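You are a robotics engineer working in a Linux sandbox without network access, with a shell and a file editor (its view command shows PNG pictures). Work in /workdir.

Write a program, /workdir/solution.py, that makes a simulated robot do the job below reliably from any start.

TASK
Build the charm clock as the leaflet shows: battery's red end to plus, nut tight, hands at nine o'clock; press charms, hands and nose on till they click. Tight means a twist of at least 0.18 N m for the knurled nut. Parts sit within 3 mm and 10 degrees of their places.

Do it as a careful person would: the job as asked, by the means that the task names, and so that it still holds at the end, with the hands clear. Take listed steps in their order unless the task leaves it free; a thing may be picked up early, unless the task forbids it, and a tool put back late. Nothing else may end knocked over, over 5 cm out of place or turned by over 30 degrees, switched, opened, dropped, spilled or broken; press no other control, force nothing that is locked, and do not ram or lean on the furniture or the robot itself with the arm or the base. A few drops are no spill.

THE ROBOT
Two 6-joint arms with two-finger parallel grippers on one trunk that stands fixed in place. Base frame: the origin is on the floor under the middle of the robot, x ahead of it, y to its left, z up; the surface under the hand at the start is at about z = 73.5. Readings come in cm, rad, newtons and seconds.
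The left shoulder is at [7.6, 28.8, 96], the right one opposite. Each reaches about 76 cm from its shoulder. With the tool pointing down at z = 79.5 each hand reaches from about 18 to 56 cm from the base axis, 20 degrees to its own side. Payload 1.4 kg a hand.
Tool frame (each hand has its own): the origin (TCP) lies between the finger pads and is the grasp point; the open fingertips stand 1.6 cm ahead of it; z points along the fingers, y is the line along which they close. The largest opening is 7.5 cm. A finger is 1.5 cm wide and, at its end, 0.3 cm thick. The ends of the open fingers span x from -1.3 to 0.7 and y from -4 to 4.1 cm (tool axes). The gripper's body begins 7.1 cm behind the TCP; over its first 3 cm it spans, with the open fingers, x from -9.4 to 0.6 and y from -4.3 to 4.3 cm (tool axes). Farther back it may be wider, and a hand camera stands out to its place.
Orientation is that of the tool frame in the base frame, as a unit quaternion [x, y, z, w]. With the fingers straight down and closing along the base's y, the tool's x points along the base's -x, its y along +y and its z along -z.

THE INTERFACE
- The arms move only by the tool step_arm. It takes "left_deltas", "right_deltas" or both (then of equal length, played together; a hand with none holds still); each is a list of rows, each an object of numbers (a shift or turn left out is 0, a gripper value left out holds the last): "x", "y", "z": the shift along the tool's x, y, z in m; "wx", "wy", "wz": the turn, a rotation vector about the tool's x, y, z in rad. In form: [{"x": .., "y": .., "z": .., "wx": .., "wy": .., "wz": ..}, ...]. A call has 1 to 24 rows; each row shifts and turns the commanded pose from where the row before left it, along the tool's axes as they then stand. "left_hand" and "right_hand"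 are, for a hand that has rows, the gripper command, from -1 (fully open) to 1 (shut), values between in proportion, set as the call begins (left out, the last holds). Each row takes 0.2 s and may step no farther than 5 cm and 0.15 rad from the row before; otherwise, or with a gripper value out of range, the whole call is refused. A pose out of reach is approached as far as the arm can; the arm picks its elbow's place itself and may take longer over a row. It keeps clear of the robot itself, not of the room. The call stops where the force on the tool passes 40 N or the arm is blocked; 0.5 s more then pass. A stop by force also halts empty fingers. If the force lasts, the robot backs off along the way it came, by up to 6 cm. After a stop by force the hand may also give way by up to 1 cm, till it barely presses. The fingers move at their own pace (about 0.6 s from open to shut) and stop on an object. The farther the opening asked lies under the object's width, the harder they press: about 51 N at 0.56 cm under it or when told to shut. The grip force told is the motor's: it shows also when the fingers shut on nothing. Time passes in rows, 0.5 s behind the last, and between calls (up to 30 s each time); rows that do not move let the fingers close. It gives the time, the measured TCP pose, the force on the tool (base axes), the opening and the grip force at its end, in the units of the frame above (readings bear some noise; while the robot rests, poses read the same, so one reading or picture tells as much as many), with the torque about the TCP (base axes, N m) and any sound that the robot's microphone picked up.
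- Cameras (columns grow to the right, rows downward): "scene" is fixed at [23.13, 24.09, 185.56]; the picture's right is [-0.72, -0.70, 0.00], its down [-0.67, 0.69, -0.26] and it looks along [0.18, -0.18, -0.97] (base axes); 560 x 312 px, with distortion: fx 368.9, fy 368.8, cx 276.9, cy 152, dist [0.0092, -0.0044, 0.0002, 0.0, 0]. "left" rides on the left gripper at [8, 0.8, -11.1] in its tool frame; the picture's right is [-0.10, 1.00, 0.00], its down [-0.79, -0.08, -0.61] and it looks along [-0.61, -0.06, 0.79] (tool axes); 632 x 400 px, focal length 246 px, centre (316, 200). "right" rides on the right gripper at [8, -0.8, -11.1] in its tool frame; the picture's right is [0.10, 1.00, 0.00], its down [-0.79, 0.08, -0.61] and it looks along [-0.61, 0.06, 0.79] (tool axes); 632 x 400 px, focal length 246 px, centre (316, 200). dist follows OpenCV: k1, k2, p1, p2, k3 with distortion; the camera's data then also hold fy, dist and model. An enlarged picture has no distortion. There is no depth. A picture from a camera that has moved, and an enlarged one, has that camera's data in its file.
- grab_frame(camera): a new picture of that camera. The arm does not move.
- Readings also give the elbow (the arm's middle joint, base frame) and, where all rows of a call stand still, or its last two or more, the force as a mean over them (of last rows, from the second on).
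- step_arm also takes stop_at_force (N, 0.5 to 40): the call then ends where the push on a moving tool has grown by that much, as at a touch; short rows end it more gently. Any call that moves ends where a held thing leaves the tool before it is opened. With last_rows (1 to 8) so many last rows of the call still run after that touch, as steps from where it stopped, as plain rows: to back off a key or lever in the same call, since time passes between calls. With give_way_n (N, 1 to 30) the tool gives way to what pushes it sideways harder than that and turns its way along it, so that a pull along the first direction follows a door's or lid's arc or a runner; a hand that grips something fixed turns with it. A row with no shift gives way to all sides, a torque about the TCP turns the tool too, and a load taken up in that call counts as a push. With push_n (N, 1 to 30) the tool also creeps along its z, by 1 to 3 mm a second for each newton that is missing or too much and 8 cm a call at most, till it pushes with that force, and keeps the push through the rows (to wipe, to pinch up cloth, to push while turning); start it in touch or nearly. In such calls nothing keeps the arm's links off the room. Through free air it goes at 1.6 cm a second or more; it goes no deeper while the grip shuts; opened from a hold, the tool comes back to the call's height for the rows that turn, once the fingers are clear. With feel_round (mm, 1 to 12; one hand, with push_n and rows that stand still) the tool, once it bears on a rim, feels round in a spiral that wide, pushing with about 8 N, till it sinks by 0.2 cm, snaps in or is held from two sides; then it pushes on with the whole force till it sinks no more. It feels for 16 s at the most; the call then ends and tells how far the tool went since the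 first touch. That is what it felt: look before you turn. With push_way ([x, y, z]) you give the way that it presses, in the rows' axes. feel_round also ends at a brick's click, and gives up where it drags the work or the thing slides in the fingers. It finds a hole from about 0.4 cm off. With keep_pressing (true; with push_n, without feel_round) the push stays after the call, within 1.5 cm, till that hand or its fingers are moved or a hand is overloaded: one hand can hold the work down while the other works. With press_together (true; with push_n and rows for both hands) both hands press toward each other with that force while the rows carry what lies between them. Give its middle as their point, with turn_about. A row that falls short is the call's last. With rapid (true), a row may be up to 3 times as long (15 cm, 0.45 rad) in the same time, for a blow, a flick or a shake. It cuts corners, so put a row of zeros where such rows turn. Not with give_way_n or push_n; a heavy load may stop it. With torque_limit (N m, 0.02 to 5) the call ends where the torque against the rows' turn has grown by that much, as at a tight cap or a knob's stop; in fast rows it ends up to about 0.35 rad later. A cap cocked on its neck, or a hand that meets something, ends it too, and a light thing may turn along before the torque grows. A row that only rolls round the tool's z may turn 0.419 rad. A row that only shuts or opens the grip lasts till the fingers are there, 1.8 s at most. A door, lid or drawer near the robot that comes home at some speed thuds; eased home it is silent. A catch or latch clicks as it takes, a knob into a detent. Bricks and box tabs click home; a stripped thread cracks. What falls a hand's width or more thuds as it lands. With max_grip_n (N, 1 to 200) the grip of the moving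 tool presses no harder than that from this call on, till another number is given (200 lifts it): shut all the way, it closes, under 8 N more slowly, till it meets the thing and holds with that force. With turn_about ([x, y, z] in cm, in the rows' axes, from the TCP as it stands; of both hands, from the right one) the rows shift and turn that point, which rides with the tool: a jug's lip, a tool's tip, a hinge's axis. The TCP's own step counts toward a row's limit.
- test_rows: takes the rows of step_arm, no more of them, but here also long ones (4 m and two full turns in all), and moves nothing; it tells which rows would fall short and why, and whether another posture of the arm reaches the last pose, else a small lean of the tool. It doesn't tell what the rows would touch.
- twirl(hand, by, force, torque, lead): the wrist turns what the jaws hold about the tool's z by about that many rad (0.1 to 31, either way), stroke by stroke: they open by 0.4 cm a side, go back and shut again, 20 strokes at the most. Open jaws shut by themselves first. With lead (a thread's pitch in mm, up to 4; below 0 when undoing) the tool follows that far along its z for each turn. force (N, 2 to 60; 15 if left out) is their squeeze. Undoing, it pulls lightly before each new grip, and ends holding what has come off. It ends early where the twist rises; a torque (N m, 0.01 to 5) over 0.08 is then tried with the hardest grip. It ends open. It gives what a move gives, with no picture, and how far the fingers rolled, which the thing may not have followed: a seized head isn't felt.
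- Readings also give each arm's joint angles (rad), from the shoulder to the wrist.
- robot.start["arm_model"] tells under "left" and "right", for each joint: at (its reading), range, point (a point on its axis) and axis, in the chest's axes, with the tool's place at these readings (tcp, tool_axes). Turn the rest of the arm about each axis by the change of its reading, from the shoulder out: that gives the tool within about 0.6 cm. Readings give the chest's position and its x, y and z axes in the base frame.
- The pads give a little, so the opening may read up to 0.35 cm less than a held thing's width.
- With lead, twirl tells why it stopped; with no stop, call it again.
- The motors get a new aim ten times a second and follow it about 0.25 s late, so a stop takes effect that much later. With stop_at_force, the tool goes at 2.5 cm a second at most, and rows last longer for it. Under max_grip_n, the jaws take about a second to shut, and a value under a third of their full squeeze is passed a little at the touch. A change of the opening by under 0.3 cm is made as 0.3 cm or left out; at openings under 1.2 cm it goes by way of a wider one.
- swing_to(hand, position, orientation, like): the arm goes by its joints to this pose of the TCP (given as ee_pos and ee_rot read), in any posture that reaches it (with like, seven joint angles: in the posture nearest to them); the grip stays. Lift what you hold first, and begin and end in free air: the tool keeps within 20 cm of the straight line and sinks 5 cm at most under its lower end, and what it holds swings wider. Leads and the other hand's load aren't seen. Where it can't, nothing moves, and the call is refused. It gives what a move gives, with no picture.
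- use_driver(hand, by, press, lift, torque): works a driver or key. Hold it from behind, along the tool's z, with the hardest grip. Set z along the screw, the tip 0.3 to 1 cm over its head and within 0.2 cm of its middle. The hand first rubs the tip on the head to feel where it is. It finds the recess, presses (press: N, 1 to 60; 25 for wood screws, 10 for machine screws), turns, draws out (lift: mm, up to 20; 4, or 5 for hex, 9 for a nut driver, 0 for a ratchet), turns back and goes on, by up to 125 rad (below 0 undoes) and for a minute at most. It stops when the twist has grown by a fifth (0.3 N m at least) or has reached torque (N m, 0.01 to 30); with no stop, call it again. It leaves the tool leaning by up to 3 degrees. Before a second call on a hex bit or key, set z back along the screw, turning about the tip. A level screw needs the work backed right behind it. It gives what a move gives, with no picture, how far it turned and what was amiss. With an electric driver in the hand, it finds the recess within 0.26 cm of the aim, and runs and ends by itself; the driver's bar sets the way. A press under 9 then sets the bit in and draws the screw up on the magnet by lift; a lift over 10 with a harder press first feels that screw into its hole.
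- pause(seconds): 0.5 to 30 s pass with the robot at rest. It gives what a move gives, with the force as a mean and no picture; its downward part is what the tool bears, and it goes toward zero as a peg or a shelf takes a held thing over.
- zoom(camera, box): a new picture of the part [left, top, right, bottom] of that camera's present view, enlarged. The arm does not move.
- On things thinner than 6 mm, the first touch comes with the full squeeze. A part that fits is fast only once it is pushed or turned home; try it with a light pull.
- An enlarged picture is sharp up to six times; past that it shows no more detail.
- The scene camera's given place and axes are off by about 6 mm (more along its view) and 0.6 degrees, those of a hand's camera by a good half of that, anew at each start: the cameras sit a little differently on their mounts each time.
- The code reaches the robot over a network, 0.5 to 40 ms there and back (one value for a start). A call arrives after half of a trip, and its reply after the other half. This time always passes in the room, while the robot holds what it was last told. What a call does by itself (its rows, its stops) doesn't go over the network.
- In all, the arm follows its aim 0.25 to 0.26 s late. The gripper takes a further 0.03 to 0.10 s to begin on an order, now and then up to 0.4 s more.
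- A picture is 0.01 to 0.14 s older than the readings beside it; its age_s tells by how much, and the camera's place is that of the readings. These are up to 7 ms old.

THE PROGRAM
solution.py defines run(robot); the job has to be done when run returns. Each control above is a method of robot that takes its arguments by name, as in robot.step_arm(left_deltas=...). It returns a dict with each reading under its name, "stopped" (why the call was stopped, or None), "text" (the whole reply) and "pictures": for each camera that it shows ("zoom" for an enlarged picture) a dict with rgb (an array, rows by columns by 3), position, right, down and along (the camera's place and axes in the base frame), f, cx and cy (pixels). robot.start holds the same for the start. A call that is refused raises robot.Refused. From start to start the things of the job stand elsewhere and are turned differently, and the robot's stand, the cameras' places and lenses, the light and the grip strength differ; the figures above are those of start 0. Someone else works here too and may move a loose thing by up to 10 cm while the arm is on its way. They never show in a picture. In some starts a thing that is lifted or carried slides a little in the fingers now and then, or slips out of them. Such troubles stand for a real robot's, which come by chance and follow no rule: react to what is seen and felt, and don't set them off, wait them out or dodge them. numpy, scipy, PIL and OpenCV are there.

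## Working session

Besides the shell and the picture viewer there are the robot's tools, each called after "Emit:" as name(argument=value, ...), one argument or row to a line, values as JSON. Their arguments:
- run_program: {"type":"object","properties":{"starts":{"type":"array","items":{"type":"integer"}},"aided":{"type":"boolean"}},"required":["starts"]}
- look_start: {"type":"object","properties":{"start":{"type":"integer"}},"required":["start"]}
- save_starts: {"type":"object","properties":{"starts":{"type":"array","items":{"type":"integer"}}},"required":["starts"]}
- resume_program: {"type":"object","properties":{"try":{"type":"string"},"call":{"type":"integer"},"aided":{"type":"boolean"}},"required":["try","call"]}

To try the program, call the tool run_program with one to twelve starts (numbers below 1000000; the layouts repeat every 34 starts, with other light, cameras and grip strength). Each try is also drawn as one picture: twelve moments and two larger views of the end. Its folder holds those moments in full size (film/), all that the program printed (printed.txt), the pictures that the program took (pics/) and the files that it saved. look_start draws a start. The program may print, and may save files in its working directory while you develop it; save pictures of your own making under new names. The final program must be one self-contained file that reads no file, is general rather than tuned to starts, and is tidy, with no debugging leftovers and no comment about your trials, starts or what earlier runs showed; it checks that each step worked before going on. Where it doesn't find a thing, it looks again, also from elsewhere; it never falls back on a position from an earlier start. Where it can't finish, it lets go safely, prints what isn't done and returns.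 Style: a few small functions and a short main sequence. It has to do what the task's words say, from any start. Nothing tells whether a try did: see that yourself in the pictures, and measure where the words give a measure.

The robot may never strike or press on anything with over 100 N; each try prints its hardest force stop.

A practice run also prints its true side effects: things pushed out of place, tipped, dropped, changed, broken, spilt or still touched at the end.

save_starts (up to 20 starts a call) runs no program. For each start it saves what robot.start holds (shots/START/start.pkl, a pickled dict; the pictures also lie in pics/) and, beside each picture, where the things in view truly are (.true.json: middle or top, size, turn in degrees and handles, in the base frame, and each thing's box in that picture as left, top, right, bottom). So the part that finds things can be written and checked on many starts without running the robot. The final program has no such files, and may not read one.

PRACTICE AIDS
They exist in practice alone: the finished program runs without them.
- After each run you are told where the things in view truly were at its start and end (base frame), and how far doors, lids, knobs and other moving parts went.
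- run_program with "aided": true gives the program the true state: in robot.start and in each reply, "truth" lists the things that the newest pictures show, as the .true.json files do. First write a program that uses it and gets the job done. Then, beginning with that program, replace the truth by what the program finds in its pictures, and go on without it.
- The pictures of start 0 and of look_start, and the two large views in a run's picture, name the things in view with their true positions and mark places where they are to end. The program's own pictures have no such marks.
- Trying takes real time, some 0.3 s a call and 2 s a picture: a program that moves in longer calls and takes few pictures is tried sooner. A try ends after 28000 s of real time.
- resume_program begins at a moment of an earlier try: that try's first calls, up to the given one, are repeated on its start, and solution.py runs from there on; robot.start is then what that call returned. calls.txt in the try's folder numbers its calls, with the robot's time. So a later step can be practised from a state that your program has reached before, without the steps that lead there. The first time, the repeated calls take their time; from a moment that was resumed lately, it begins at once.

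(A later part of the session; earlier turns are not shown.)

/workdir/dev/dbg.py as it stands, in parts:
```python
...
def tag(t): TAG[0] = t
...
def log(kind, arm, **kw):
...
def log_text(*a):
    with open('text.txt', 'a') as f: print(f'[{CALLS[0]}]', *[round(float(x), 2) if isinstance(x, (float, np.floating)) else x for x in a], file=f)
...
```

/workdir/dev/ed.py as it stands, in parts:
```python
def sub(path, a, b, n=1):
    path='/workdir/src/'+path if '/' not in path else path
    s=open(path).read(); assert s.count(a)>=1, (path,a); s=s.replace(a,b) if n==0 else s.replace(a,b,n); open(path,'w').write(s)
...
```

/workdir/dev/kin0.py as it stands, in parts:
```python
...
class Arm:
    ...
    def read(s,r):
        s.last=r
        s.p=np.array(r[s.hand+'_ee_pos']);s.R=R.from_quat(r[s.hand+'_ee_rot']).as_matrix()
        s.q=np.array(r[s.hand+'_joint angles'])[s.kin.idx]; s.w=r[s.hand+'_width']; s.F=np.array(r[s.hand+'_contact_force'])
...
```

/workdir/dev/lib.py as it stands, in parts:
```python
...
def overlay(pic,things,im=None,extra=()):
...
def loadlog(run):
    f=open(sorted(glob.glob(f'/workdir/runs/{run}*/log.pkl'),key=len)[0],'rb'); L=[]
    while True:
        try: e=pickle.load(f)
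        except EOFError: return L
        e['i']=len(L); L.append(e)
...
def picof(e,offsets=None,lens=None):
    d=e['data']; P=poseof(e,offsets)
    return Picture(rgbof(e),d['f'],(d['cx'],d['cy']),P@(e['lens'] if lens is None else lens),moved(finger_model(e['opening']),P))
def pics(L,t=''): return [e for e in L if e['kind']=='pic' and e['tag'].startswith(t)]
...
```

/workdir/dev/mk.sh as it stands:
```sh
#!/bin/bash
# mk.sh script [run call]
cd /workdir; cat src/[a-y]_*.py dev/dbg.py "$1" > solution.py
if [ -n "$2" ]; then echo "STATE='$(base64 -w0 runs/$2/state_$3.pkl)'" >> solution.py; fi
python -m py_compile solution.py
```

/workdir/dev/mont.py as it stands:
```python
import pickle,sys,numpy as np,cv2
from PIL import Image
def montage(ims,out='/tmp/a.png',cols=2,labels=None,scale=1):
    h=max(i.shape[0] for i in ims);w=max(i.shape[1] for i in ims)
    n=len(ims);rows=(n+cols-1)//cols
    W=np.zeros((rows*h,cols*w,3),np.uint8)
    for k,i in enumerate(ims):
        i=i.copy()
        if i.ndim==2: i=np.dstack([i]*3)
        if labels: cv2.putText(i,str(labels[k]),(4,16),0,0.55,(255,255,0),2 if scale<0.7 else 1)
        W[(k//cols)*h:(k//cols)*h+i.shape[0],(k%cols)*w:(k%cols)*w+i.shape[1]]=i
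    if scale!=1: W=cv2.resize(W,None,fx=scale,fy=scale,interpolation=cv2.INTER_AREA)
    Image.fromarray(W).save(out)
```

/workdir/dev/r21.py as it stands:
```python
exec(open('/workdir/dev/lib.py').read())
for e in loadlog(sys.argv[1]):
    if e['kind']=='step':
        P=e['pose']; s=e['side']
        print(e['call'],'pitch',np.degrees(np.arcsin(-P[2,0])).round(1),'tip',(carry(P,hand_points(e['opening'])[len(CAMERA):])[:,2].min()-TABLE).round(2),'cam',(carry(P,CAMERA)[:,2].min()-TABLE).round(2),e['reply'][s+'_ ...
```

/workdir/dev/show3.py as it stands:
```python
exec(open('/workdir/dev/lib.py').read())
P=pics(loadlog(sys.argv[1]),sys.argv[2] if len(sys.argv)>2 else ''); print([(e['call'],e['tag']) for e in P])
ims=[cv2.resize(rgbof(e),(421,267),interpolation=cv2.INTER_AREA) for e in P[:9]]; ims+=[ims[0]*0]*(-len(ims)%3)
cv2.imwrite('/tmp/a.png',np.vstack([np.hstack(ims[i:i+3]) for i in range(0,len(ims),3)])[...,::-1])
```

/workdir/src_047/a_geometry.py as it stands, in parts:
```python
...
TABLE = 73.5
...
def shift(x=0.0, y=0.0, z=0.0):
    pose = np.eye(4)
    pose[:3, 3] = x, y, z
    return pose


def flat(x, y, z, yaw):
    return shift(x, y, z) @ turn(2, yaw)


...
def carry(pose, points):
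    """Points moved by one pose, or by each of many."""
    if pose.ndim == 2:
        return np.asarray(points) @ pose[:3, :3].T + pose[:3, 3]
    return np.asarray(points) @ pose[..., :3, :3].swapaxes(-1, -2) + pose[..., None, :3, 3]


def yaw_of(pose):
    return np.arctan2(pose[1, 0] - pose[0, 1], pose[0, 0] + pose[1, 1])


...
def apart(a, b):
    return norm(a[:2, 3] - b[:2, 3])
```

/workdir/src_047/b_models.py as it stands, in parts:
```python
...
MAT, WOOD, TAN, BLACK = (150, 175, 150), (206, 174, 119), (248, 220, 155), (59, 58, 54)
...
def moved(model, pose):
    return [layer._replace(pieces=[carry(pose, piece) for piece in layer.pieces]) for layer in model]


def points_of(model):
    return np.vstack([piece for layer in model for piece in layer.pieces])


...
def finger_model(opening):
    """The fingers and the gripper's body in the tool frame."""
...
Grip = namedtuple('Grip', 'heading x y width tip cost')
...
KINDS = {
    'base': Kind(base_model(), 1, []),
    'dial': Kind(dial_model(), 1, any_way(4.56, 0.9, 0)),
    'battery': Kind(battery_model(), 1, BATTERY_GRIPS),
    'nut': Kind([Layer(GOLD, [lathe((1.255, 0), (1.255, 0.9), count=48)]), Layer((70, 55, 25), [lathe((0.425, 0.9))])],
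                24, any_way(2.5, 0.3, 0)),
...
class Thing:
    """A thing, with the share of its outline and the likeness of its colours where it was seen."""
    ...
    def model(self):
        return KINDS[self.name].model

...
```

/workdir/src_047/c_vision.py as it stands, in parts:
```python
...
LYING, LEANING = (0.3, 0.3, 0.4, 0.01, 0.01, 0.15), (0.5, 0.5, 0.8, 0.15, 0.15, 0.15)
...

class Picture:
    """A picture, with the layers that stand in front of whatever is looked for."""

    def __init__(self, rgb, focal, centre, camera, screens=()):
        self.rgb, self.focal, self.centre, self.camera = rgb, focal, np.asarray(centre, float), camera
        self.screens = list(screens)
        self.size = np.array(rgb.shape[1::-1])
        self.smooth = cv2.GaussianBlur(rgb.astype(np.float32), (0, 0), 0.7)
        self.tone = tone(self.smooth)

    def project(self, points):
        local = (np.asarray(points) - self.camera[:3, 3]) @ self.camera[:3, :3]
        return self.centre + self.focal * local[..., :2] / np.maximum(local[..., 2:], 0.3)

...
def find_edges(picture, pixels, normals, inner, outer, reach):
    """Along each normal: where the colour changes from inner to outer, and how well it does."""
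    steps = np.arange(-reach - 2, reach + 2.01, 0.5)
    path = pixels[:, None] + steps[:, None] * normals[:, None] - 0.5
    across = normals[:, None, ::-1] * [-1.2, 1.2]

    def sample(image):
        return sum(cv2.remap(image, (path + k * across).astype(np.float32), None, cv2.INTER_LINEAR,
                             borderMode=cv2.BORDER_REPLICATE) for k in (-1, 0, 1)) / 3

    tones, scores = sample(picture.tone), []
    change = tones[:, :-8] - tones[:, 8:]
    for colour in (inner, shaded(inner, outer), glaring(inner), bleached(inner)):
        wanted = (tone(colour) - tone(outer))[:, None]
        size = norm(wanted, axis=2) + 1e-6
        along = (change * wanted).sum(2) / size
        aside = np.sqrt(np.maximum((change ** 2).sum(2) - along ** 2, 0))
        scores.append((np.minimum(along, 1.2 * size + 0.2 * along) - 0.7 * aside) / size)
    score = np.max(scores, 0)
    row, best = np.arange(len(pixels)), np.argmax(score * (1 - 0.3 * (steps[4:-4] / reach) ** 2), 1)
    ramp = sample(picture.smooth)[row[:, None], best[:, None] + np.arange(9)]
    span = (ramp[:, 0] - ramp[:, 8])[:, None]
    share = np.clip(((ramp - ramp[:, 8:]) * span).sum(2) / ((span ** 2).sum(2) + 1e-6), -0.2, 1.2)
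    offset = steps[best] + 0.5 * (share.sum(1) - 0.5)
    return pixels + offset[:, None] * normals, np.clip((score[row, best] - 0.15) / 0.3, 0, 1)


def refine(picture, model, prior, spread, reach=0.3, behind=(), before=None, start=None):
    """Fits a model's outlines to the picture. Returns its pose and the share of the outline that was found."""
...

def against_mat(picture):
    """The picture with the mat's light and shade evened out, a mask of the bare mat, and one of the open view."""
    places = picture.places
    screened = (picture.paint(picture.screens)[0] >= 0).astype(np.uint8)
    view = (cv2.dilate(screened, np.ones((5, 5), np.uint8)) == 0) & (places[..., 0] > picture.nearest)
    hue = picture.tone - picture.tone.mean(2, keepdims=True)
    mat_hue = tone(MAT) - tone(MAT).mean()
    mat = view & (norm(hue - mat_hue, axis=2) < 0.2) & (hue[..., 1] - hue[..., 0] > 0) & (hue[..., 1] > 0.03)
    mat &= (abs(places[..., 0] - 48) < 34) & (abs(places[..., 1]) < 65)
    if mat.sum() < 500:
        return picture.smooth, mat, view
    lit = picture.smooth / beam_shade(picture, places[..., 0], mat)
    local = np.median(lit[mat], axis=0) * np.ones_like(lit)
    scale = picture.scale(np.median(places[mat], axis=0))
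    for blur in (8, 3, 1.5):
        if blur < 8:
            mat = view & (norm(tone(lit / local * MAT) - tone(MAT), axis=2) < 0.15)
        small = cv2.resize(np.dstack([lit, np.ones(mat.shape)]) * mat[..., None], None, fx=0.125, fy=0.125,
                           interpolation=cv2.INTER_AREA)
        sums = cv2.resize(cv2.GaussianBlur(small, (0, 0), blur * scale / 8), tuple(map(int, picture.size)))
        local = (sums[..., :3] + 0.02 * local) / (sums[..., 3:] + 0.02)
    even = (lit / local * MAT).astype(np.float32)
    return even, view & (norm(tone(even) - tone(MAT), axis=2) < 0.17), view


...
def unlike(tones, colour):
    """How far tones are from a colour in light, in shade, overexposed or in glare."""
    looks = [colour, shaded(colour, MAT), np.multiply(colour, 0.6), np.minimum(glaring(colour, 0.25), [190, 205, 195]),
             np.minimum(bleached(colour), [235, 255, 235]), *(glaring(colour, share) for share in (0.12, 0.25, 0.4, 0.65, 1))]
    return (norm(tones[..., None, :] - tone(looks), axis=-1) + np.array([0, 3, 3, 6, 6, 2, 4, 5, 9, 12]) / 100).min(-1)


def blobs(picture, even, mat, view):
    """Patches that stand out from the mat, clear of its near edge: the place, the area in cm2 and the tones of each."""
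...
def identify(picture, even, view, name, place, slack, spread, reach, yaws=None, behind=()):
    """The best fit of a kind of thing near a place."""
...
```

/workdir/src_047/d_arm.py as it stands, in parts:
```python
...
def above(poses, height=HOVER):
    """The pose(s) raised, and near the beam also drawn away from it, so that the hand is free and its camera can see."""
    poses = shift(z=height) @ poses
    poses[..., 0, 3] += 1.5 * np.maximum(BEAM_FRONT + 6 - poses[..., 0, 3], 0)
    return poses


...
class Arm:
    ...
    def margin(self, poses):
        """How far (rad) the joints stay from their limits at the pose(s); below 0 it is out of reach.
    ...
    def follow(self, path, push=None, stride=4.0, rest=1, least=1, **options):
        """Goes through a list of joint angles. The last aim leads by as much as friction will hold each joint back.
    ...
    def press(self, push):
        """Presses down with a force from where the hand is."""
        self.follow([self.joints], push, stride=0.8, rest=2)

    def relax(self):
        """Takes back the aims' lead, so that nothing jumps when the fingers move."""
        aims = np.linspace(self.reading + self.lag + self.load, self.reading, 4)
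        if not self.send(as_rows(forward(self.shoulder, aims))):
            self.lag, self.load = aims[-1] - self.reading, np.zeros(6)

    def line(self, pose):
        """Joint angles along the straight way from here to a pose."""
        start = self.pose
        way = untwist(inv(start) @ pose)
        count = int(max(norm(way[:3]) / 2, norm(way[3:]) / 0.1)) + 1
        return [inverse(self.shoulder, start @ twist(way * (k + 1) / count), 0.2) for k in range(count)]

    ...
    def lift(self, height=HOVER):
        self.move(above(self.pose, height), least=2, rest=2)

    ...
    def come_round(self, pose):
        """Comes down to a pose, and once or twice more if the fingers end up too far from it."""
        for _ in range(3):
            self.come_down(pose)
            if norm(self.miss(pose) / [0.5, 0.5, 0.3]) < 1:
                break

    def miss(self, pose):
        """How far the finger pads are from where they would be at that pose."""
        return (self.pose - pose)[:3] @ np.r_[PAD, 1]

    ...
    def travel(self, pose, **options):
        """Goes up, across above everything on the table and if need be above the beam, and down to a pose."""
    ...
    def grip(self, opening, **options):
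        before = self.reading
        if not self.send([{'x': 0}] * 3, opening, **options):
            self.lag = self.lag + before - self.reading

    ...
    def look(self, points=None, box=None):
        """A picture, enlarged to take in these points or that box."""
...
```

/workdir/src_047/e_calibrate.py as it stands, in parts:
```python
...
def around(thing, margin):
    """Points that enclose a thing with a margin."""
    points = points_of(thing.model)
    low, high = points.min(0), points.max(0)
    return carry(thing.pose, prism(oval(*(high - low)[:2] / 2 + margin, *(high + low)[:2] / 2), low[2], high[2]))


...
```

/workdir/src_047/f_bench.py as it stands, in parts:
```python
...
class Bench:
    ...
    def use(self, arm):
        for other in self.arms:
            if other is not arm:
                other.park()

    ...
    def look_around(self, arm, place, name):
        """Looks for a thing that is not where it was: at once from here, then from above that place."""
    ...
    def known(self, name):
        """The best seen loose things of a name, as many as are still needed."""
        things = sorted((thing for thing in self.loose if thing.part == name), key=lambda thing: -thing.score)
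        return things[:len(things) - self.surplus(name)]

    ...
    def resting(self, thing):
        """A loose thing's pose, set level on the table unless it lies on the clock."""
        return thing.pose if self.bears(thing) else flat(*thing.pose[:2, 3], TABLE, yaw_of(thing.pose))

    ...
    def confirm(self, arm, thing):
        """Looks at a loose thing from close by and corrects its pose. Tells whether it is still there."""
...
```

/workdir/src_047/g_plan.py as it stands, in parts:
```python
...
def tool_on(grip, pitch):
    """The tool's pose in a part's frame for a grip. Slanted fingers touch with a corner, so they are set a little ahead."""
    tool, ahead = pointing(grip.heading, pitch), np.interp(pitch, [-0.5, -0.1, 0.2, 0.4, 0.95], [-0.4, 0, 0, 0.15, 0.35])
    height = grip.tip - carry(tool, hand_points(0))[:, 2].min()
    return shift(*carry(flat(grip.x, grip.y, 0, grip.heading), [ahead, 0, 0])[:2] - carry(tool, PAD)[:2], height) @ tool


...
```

```bash
cd /workdir; cut -c1-220 runs/050_start27/text.txt | head -30; python dev/r21.py 050_start27 | head -14; python dev/show3.py 050_start27
```

```text
[81] margin 0.05 [71.94 -8.28 75.04]
[83] hover minute hand 0.48 0.25 0.7 [-0.29 -0.19  0.31] 0.49 z 0.21
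[83] confirmed True
[83] margin 0.09 [71.67 -8.48 75.04]
[89] miss [-0.24  0.08  0.09]
[94] opening 0.0
[94] miss [-0.02 -0.1  -0.1 ] [-2.8, -0.7, 7.2]
[96] drawn [-6.23 -2.15  0.07] [3.9, 1.8, 1.9] 0.0
[105] now [67.5  -9.07 74.1 ] [array([74.02, -6.88, 73.9 ])]
82 pitch 51.8 tip 3.57 cam 4.43 [-2.1, -1.3, -0.3] [-0.01, 0.05, -0.04] [18.9 82.2 27.9 17.6 -1.1 -0.1] 2.98
84 pitch 52.8 tip 1.05 cam 1.65 [-1.8, -0.8, -0.1] [0.0, 0.01, 0.0] [19.3 82.4 33.9 10.3 -0.8  0.6] 2.98
85 pitch 53.3 tip 0.88 cam 1.34 [-1.3, -1.1, 0.5] [0.02, 0.01, 0.0] [19.3 82.5 34.6  9.  -0.7  0.8] 2.98
86 pitch 53.3 tip 1.78 cam 2.25 [4.2, 1.3, -1.5] [-0.03, 0.0, 0.0] [19.2 81.9 33.7 10.6 -0.8  0.6] 2.98
87 pitch 53.4 tip 1.04 cam 1.47 [0.8, 0.4, 0.5] [-0.03, 0.0, -0.01] [18.9 82.3 34.8  9.  -0.8  0.4] 2.98
88 pitch 52.8 tip 0.87 cam 1.46 [-1.0, -0.9, 0.3] [0.05, 0.0, 0.01] [19.2 82.2 34.8  9.6 -0.8  0.5] 2.98
89 pitch 52.0 tip 0.27 cam 1.07 [-3.8, -2.0, 1.3] [-0.01, -0.01, 0.02] [19.3 83.4 33.3 10.9 -1.   0.7] 2.99
91 pitch 52.2 tip 0.27 cam 1.0 [-0.4, -1.0, 2.6] [-0.02, -0.02, -0.03] [19.3 83.4 33.4 10.4 -0.8  0.8] 2.99
92 pitch 52.3 tip 0.09 cam 0.81 [-3.1, -1.1, 9.3] [-0.1, 0.01, -0.09] [19.3 83.3 33.9  9.9 -0.7  0.8] 2.98
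93 pitch 52.9 tip 0.09 cam 0.66 [-2.4, -0.4, 7.3] [0.0, 0.06, 0.01] [19.1 83.1 34.8  8.7 -0.7  0.8] 0.0
94 pitch 52.9 tip 0.08 cam 0.65 [-2.8, -0.7, 7.2] [0.01, -0.01, -0.02] [19.1 83.2 34.8  8.7 -0.7  0.8] 0.0
96 pitch 54.0 tip 0.17 cam 0.46 [3.9, 1.8, 1.9] [0.0, -0.04, 0.0] [ 18.9  63.3  77.4 -15.3  -0.4   0.8] 0.0
98 pitch 54.1 tip 0.22 cam 0.47 [-0.8, -0.8, 1.3] [-0.02, -0.05, 0.04] [ 18.9  63.3  77.6 -15.5  -0.4   0.9] 0.0
99 pitch 54.2 tip 0.24 cam 0.49 [-0.4, -0.1, 1.1] [-0.04, -0.04, 0.02] [ 18.9  63.3  77.5 -15.5  -0.4   0.9] 2.0
[(83, 'hover'), (90, 'draw'), (95, 'draw'), (97, 'draw'), (101, 'draw'), (103, 'around'), (105, 'around')]
```

View /tmp/a.png

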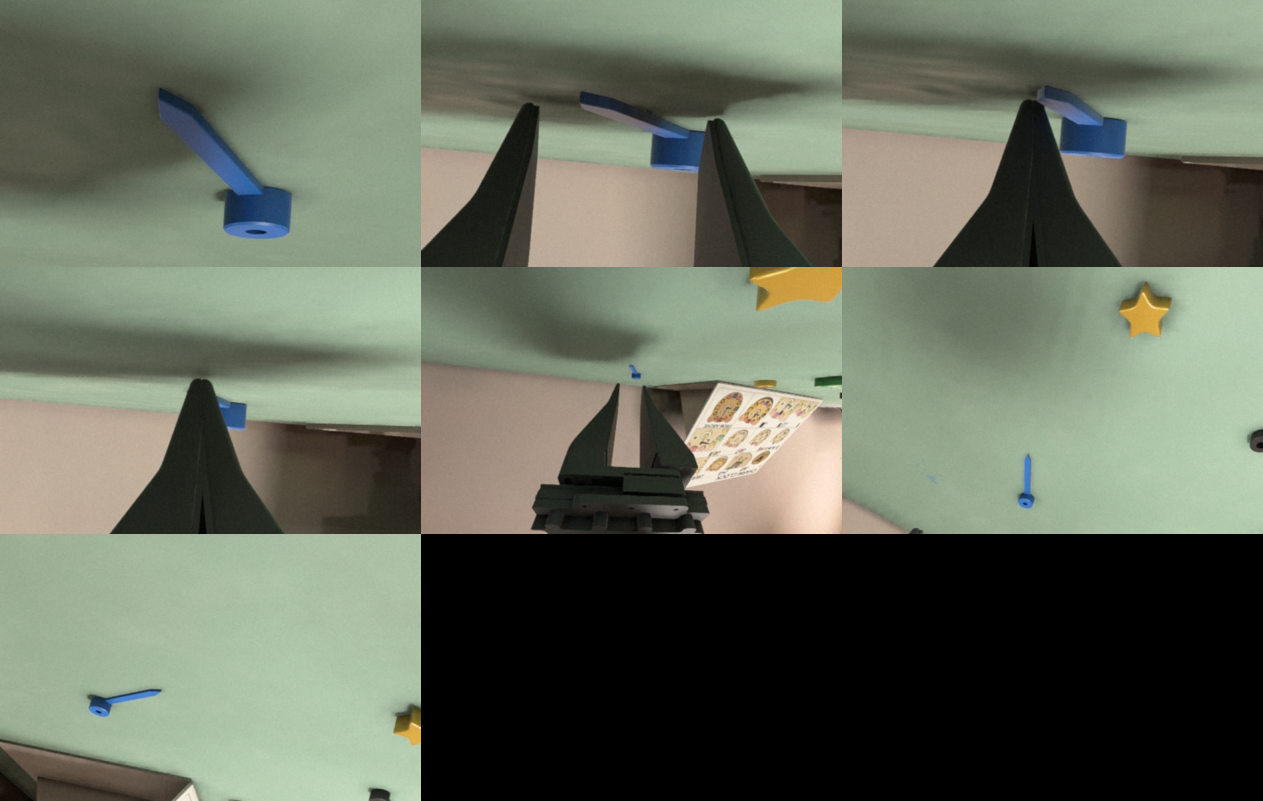

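```bash
cd /workdir; cat > dev/r22.py <<'E'
exec(open('/workdir/dev/lib.py').read())
L=loadlog(sys.argv[1]); ims=[]
for c in map(int,sys.argv[2].split(',')):
    e=[e for e in pics(L) if e['call']==c][0]; pic=picof(e); best=None
    for yaw in (100,108,116,124,132):
      for dx in (-0.5,0,0.5):
        prior=flat(75.7+dx,-5.05,73.65,np.radians(yaw))
        P,s=refine(pic,KINDS['minute hand'].model,prior,(0.6,0.4,0.3,0.01,0.01,0.15),0.4)
        if best is None or s>best[1]: best=P,s
    P,s=best; tips=carry(e['pose'],[[0.55,0,1.54]])[0]
    print(c,round(s,2),'hub',P[:3,3],'yaw',np.degrees(yaw_of(P)).round(1),'blade tip',carry(P,[0,6.15,0]),'fingertips',tips,'in hand frame',carry(inv(P),tips),'cam',pic.camera[:3,3])
    im=overlay(pic,[Thing('minute hand',P,s),moved(finger_model(e['opening']),e['pose'])]); ims.append(im)
cv2.imwrite('/tmp/a.png',np.hstack(ims)[...,::-1])
E
python dev/r22.py 050_start27 90,95
```

```text
90 0.58 hub [75.33 -5.22 73.65] yaw 130.6 blade tip [70.66 -9.22 73.64] fingertips [72.26 -8.1  73.76] in hand frame [-0.19  4.21  0.12] cam [ 58.99 -13.84  75.27]
95 0.74 hub [75.81 -5.25 73.43] yaw 124.4 blade tip [70.74 -8.72 73.39] fingertips [72.49 -8.27 73.57] in hand frame [-0.62  4.45  0.17] cam [ 59.21 -14.04  74.85]
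```

View /tmp/a.png

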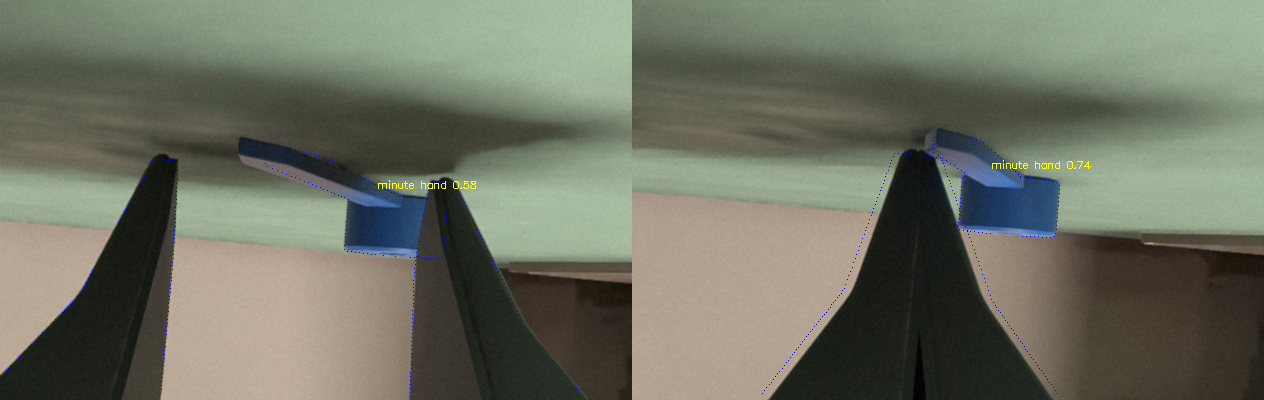

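```bash
cd /workdir; cat > dev/x20.py <<'E'


def resume(bench):
    pass


def draw_in(bench, thing, pinch):
    arm = min(bench.arms, key=lambda arm: apart(arm.shoulder, thing.pose))
    heading = np.arctan2(*(thing.pose - arm.shoulder)[1::-1, 3])

    def fingertips():
        end = points_of(thing.model)[:, 1].max()
        return shift(*carry(bench.resting(thing), [0, end - 1.5, 0])) @ tool_on(Grip(heading, 0, 0, 0, 0.1, 0), 0.92)

    bench.use(arm)
    log_text('margin', arm.margin(fingertips()), fingertips()[:3, 3])
    arm.travel(above(fingertips()), opening=2)
    log_text('confirmed', bench.confirm(arm, thing))
    log_text('margin', arm.margin(fingertips()), fingertips()[:3, 3])
    arm.come_round(shift(z=0.2) @ fingertips())
    log_text('miss', arm.miss(fingertips())); tag('draw'); arm.look(around(thing, 1))
    arm.press(2)
    arm.grip(1.2); arm.grip(pinch); log_text('opening', arm.opening, arm.reply[arm.side + '_grip_force'])
    log_text('miss', arm.miss(fingertips()), arm.reply[arm.side + '_contact_force']); tag('draw'); arm.look(around(thing, 1))
    start = arm.pose
    arm.follow(arm.line(shift(-7 * np.cos(heading), -7 * np.sin(heading)) @ start), 2, stride=0.7, rest=2)
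    log_text('drawn', (arm.pose - start)[:3, 3], arm.reply[arm.side + '_contact_force'], arm.opening, arm.reply[arm.side + '_grip_force'])
    before = thing.middle
    thing.pose = shift(*(arm.pose - start)[:2, 3]) @ thing.pose
    tag('draw'); arm.look(around(thing, 3))
    arm.relax()
    arm.grip(2)
    arm.lift()
    bench.loose.remove(thing)
    bench.look_around(arm, thing.middle, thing.part)
    log_text('now', thing.middle, [t.middle for t in bench.known(thing.part)])
    return norm(bench.known(thing.part)[0].middle - before) > 3


def main(bench, extra):
    for pinch in (0.45, 0.35, 0.25):
        if draw_in(bench, bench.known('minute hand')[0], pinch): break
E
dev/mk.sh dev/x20.py 048_start27 81
```

```text
(no output)
```

Emit:
resume_program(
  try="048_start27",
  call=81,
)

```text
start 27: the program ran to its end; ended at 230 s after 38 calls; force stops 0; side effects: none; picture: runs/051_start27/film.png
truly, at the start (base frame, cm): bear face dial middle [37.4, 50.9, 74.3], turned -37.0 degrees; clock battery middle [58.1, 40.1, 74.2], turned -95.0 degrees; knurled nut middle [66.5, 11.9, 73.9], turned 43.0 degrees; red bear charm middle [44.4, -10.4, 74.0], turned 165.0 degrees; pink heart charm middle [29.2, 17.9, 74.0], turned -116.0 degrees; gold star charm middle [48.0, -1.3, 74.0], turned -38.0 degrees; yellow bear charm middle [24.2, -13.4, 74.0], turned 89.0 degrees; gold star charm middle [54.4, -10.4, 74.0], turned -78.0 degrees; pink heart charm middle [38.8, -9.0, 74.0], turned -66.0 degrees; blue bear charm middle [26.8, 6.2, 74.0], turned -39.0 degrees; pink heart charm middle [36.5, -3.0, 74.0], turned -61.0 degrees; gold star charm middle [23.2, 0.5, 74.0], turned -113.0 degrees; green bear charm middle [59.9, 13.3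, 74.0], turned -73.0 degrees; gold star charm middle [48.7, -21.1, 74.0], turned 166.0 degrees; pink heart charm middle [41.1, 6.4, 74.0], turned -61.0 degrees; hour hand middle [54.4, 3.5, 73.9], turned -68.0 degrees
truly, at the end (base frame, cm): bear face dial middle [37.4, 50.9, 74.3], turned -37.0 degrees; clock battery middle [58.1, 40.1, 74.2], turned -95.0 degrees; knurled nut middle [66.5, 11.9, 73.9], turned 43.0 degrees; red bear charm middle [44.4, -10.4, 74.0], turned 165.0 degrees; pink heart charm middle [29.2, 17.9, 74.0], turned -116.0 degrees; gold star charm middle [48.0, -1.3, 74.0], turned -38.0 degrees; yellow bear charm middle [24.2, -13.4, 74.0], turned 89.0 degrees; gold star charm middle [54.4, -10.4, 74.0], turned -78.0 degrees; pink heart charm middle [38.8, -9.0, 74.0], turned -66.0 degrees; blue bear charm middle [26.8, 6.2, 74.0], turned -39.0 degrees; pink heart charm middle [36.5, -3.0, 74.0], turned -61.0 degrees; gold star charm middle [23.2, 0.5, 74.0], turned -113.0 degrees; green bear charm middle [59.9, 13.3, 74.0], turned -73.0 degrees; gold star charm middle [48.7, -21.1, 74.0], turned 166.0 degrees; pink heart charm middle [41.1, 6.4, 74.0], turned -61.0 degrees; hour hand middle [54.4, 3.5, 73.9], turned -68.0 degrees
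```

```bash
cd /workdir; cut -c1-220 runs/051_start27/text.txt | head -40; python dev/show3.py 051_start27 draw
```

```text
[81] margin 0.05 [71.94 -8.28 74.96]
[83] hover minute hand 0.73 0.32 0.73 [-0.3  -0.21  0.31] 0.3 z 0.21
[83] confirmed True
[83] margin 0.09 [71.65 -8.5  74.96]
[85] miss [-0.1   0.19  0.21]
[89] opening 0.4 0.1
[89] miss [0.2  0.19 0.3 ] [1.0, 0.3, 3.9]
[91] drawn [-6.33 -2.2  -0.14] [2.4, 1.7, 1.5] 0.4 0.0
[100] now [67.39 -9.14 74.1 ] [array([74.84, -7.2 , 73.98])]
[100] margin -0.07 [72.43 -8.26 74.96]
[102] hover minute hand 0.72 0.21 0.89 [-0.18 -0.03  0.13] 0.56 z 0.23
[102] confirmed True
[102] margin 0.0 [72.26 -8.31 74.96]
[104] miss [ 0.1  -0.35  0.22]
[108] opening 0.47 16.3
[108] miss [ 0.26 -0.24  0.11] [-0.7, -0.4, 2.9]
[110] drawn [-6.42 -2.16  0.07] [2.2, 1.3, 1.2] 0.47 16.6
[119] now [68.24 -9.39 74.12] [array([68.66, -9.77, 73.88])]
[(86, 'draw'), (90, 'draw'), (92, 'draw'), (96, 'draw'), (105, 'draw'), (109, 'draw'), (111, 'draw'), (115, 'draw')]
```

View /tmp/a.png

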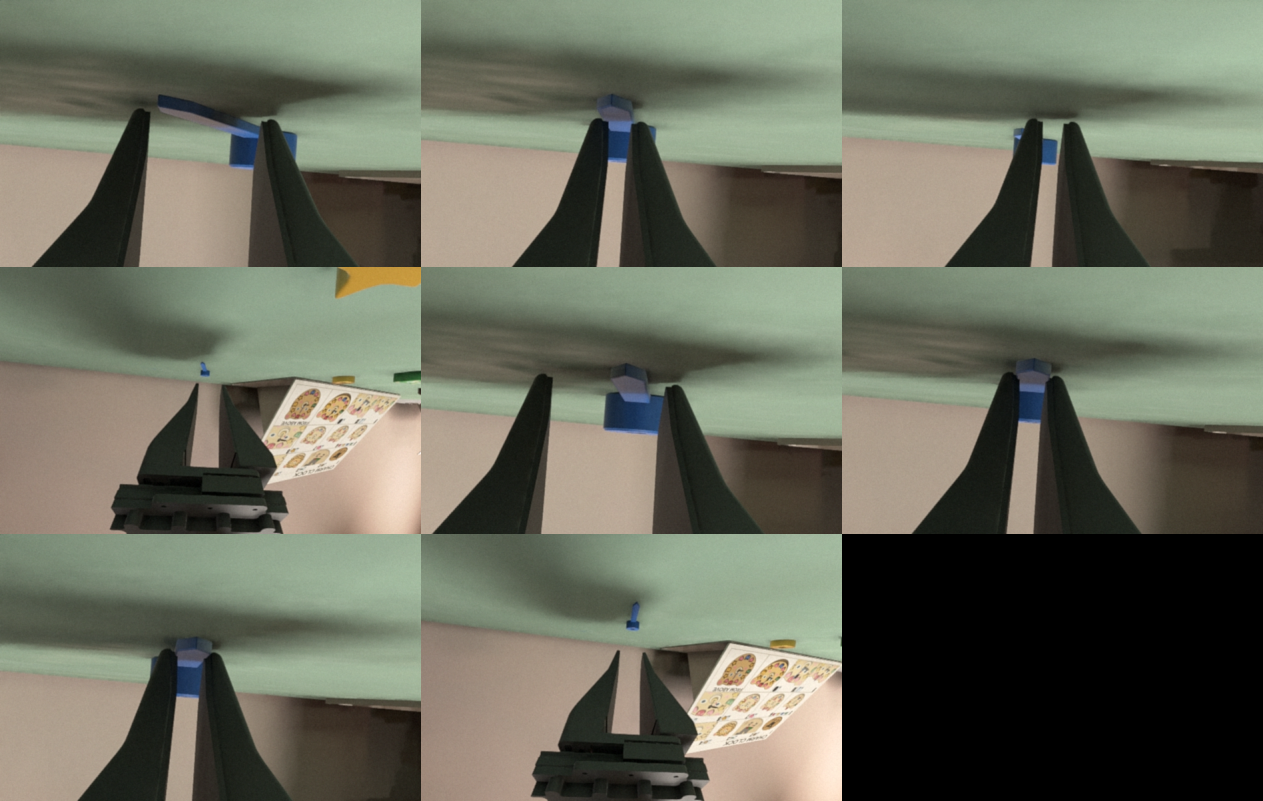

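```bash
cd /workdir; cat > dev/w7.py <<'E'
exec(open('/workdir/dev/lib.py').read())
run,name=sys.argv[1],sys.argv[2]; P=np.array([float(x) for x in sys.argv[3].split(',')]); ims=[]
for e in pics(loadlog(run)):
    if e['tag'] in ('tile','around','hover'):
        pic=picof(e); u=pic.project(P)
        if (u>30).all() and (u<pic.size-30).all():
            even,mat,view=against_mat(pic); x,y=u.astype(int)
            t=identify(pic,even,view,name,np.r_[P[:2],TABLE],0.8,LYING,0.2)
            print(e['call'],'top',pic.smooth[y-3:y+3,x-3:x+3].mean((0,1)),'mat',pic.smooth[y-30,x-30],t.middle,np.degrees(yaw_of(t.pose)).round(),round(t.share,2),round(t.likeness,2),[(p[:2].round(1),round(a,1),round(np.mean(unlike(tt,KINDS[name].model[0].colour)<0.3),2)) for p,a,tt in blobs(pic,even,mat,view) if norm(p[:2]-P[:2])<3])
            a=np.clip(even,0,255).astype(np.uint8); m=a.copy(); m[view&~mat]=255,0,0
            ims.append(np.hstack([cv2.resize(cv2.getRectSubPix(im,(90,90),tuple(u)),None,fx=3.5,fy=3.5,interpolation=cv2.INTER_CUBIC) for im in (pic.rgb,a,m,overlay(pic,[t]))]))
cv2.imwrite('/tmp/a.png',np.vstack(ims[:4])[...,::-1])
E
python dev/w7.py 048_start32 'yellow bear' 31.2,-24.8,74.4; cp /tmp/a.png /tmp/b.png;  python dev/w7.py 048_start32 'star' 46.9,-31.9,74.4
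```

```text
75 top [248.76 251.83 210.27] mat [223.97 245.81 222.33] [ 31.2  -24.72  74.06] 0.0 0.0 0.0 [(array([ 30.1, -23.7]), np.float64(3.7), np.float64(0.15))]
70 top [230.86 232.33 175.93] mat [199.42 217.68 189.62] [ 46.9  -31.76  74.04] 0.0 0.0 0.0 [(array([ 46.7, -31.1]), np.float64(6.0), np.float64(0.49))]
71 top [253.9  254.43 206.43] mat [232.59 254.63 223.56] [ 46.9  -31.76  74.04] 0.0 0.0 0.0 [(array([ 46.5, -31. ]), np.float64(4.9), np.float64(0.37))]
```

View /tmp/b.png

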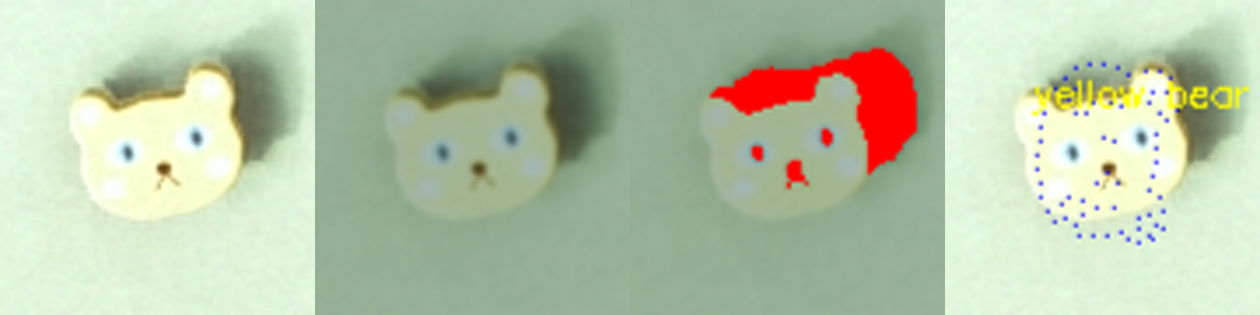

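View /tmp/a.png

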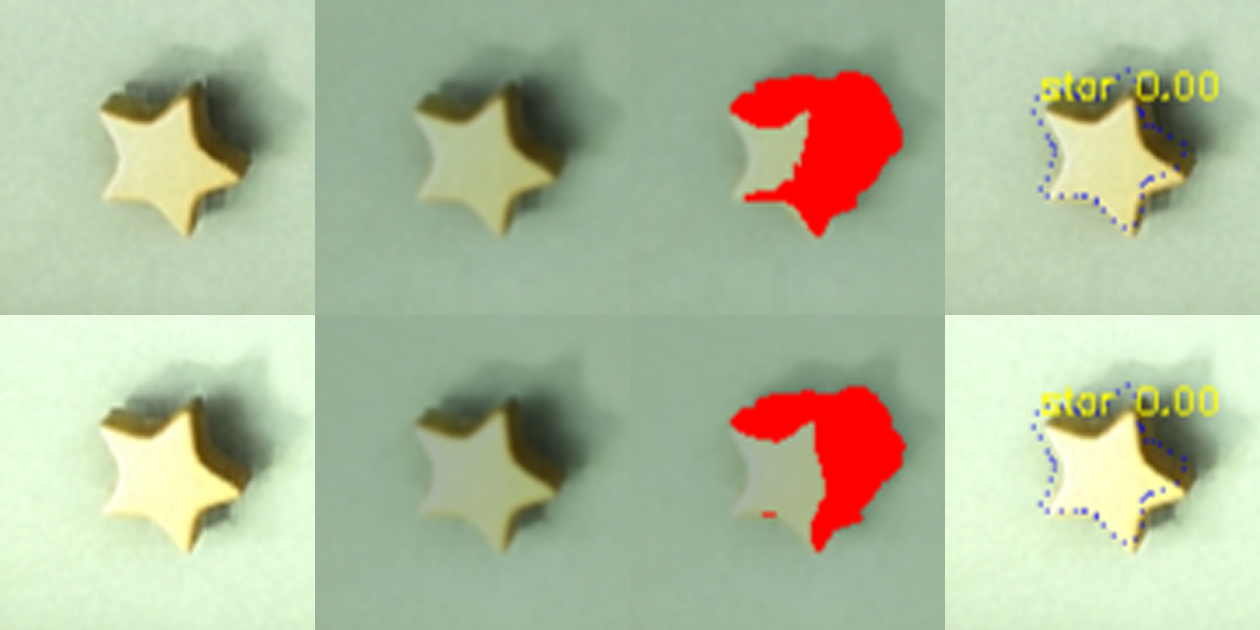

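```bash
cd /workdir; cat > /tmp/e.py <<'E'
import sys; sys.path.insert(0,'/workdir/dev')
from ed import *
sub('c_vision.py','''class Picture:
''','''def fading(mat):
    """By what factor colour differences have faded where the light makes the mat this bright."""
    return np.interp(mat.mean(-1, keepdims=True), [180, 225], [1, 3])


class Picture:
''')
sub('c_vision.py','''    tones, scores = sample(picture.tone), []
    change = tones[:, :-8] - tones[:, 8:]
''','''    tones, colours, scores = sample(picture.tone), sample(picture.smooth), []
    on_mat = (outer == MAT).all(1)[:, None, None]
    change = (tones[:, :-8] - tones[:, 8:]) * fading(np.minimum(colours[:, :-8], colours[:, 8:]) * on_mat)
''')
sub('c_vision.py','''    ramp = sample(picture.smooth)[row[:, None], best[:, None] + np.arange(9)]''','''    ramp = colours[row[:, None], best[:, None] + np.arange(9)]''')
sub('c_vision.py','''    even = (lit / local * MAT).astype(np.float32)
''','''    even = revived(lit, local)
''')
sub('c_vision.py','''def against_mat(picture):''','''def revived(colours, mat):
    """Colours as they would be if the mat round them had its usual one. Those that have faded get their hue back."""
    logs = np.log((colours + 1) / mat)
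    hue = logs - logs.mean(2, keepdims=True)
    gain = np.clip(0.45 / (norm(hue, axis=2, keepdims=True) + 1e-3), 1, fading(np.minimum(mat, 1.1 * colours)))
    return (colours / mat * MAT * np.exp((gain - 1) * hue)).astype(np.float32)


def against_mat(picture):''')
E
python /tmp/e.py; python dev/w7.py 048_start32 'yellow bear' 31.2,-24.8,74.4; cp /tmp/a.png /tmp/b.png;  python dev/w7.py 048_start32 'star' 46.9,-31.9,74.4; python -c "
import cv2,numpy as np; cv2.imwrite('/tmp/a.png',np.vstack([cv2.imread('/tmp/b.png'),cv2.imread('/tmp/a.png')]))"
```

```text
75 top [248.76 251.83 210.27] mat [223.97 245.81 222.33] [ 31.2  -24.72  74.06] 0.0 0.0 0.0 [(array([ 30.7, -24.2]), np.float64(8.2), np.float64(0.6)), (array([ 30.9, -24. ]), np.float64(0.3), np.float64(0.06)), (array([ 31.3, -25.3]), np.float64(0.3), np.float64(0.11))]
70 top [230.86 232.33 175.93] mat [199.42 217.68 189.62] [ 46.91 -31.65  74.09] 67.0 0.81 0.18 [(array([ 46.8, -31.3]), np.float64(7.3), np.float64(0.58))]
71 top [253.9  254.43 206.43] mat [232.59 254.63 223.56] [ 46.91 -31.65  74.07] 68.0 0.84 0.26 [(array([ 46.8, -31.3]), np.float64(7.7), np.float64(0.59))]
```

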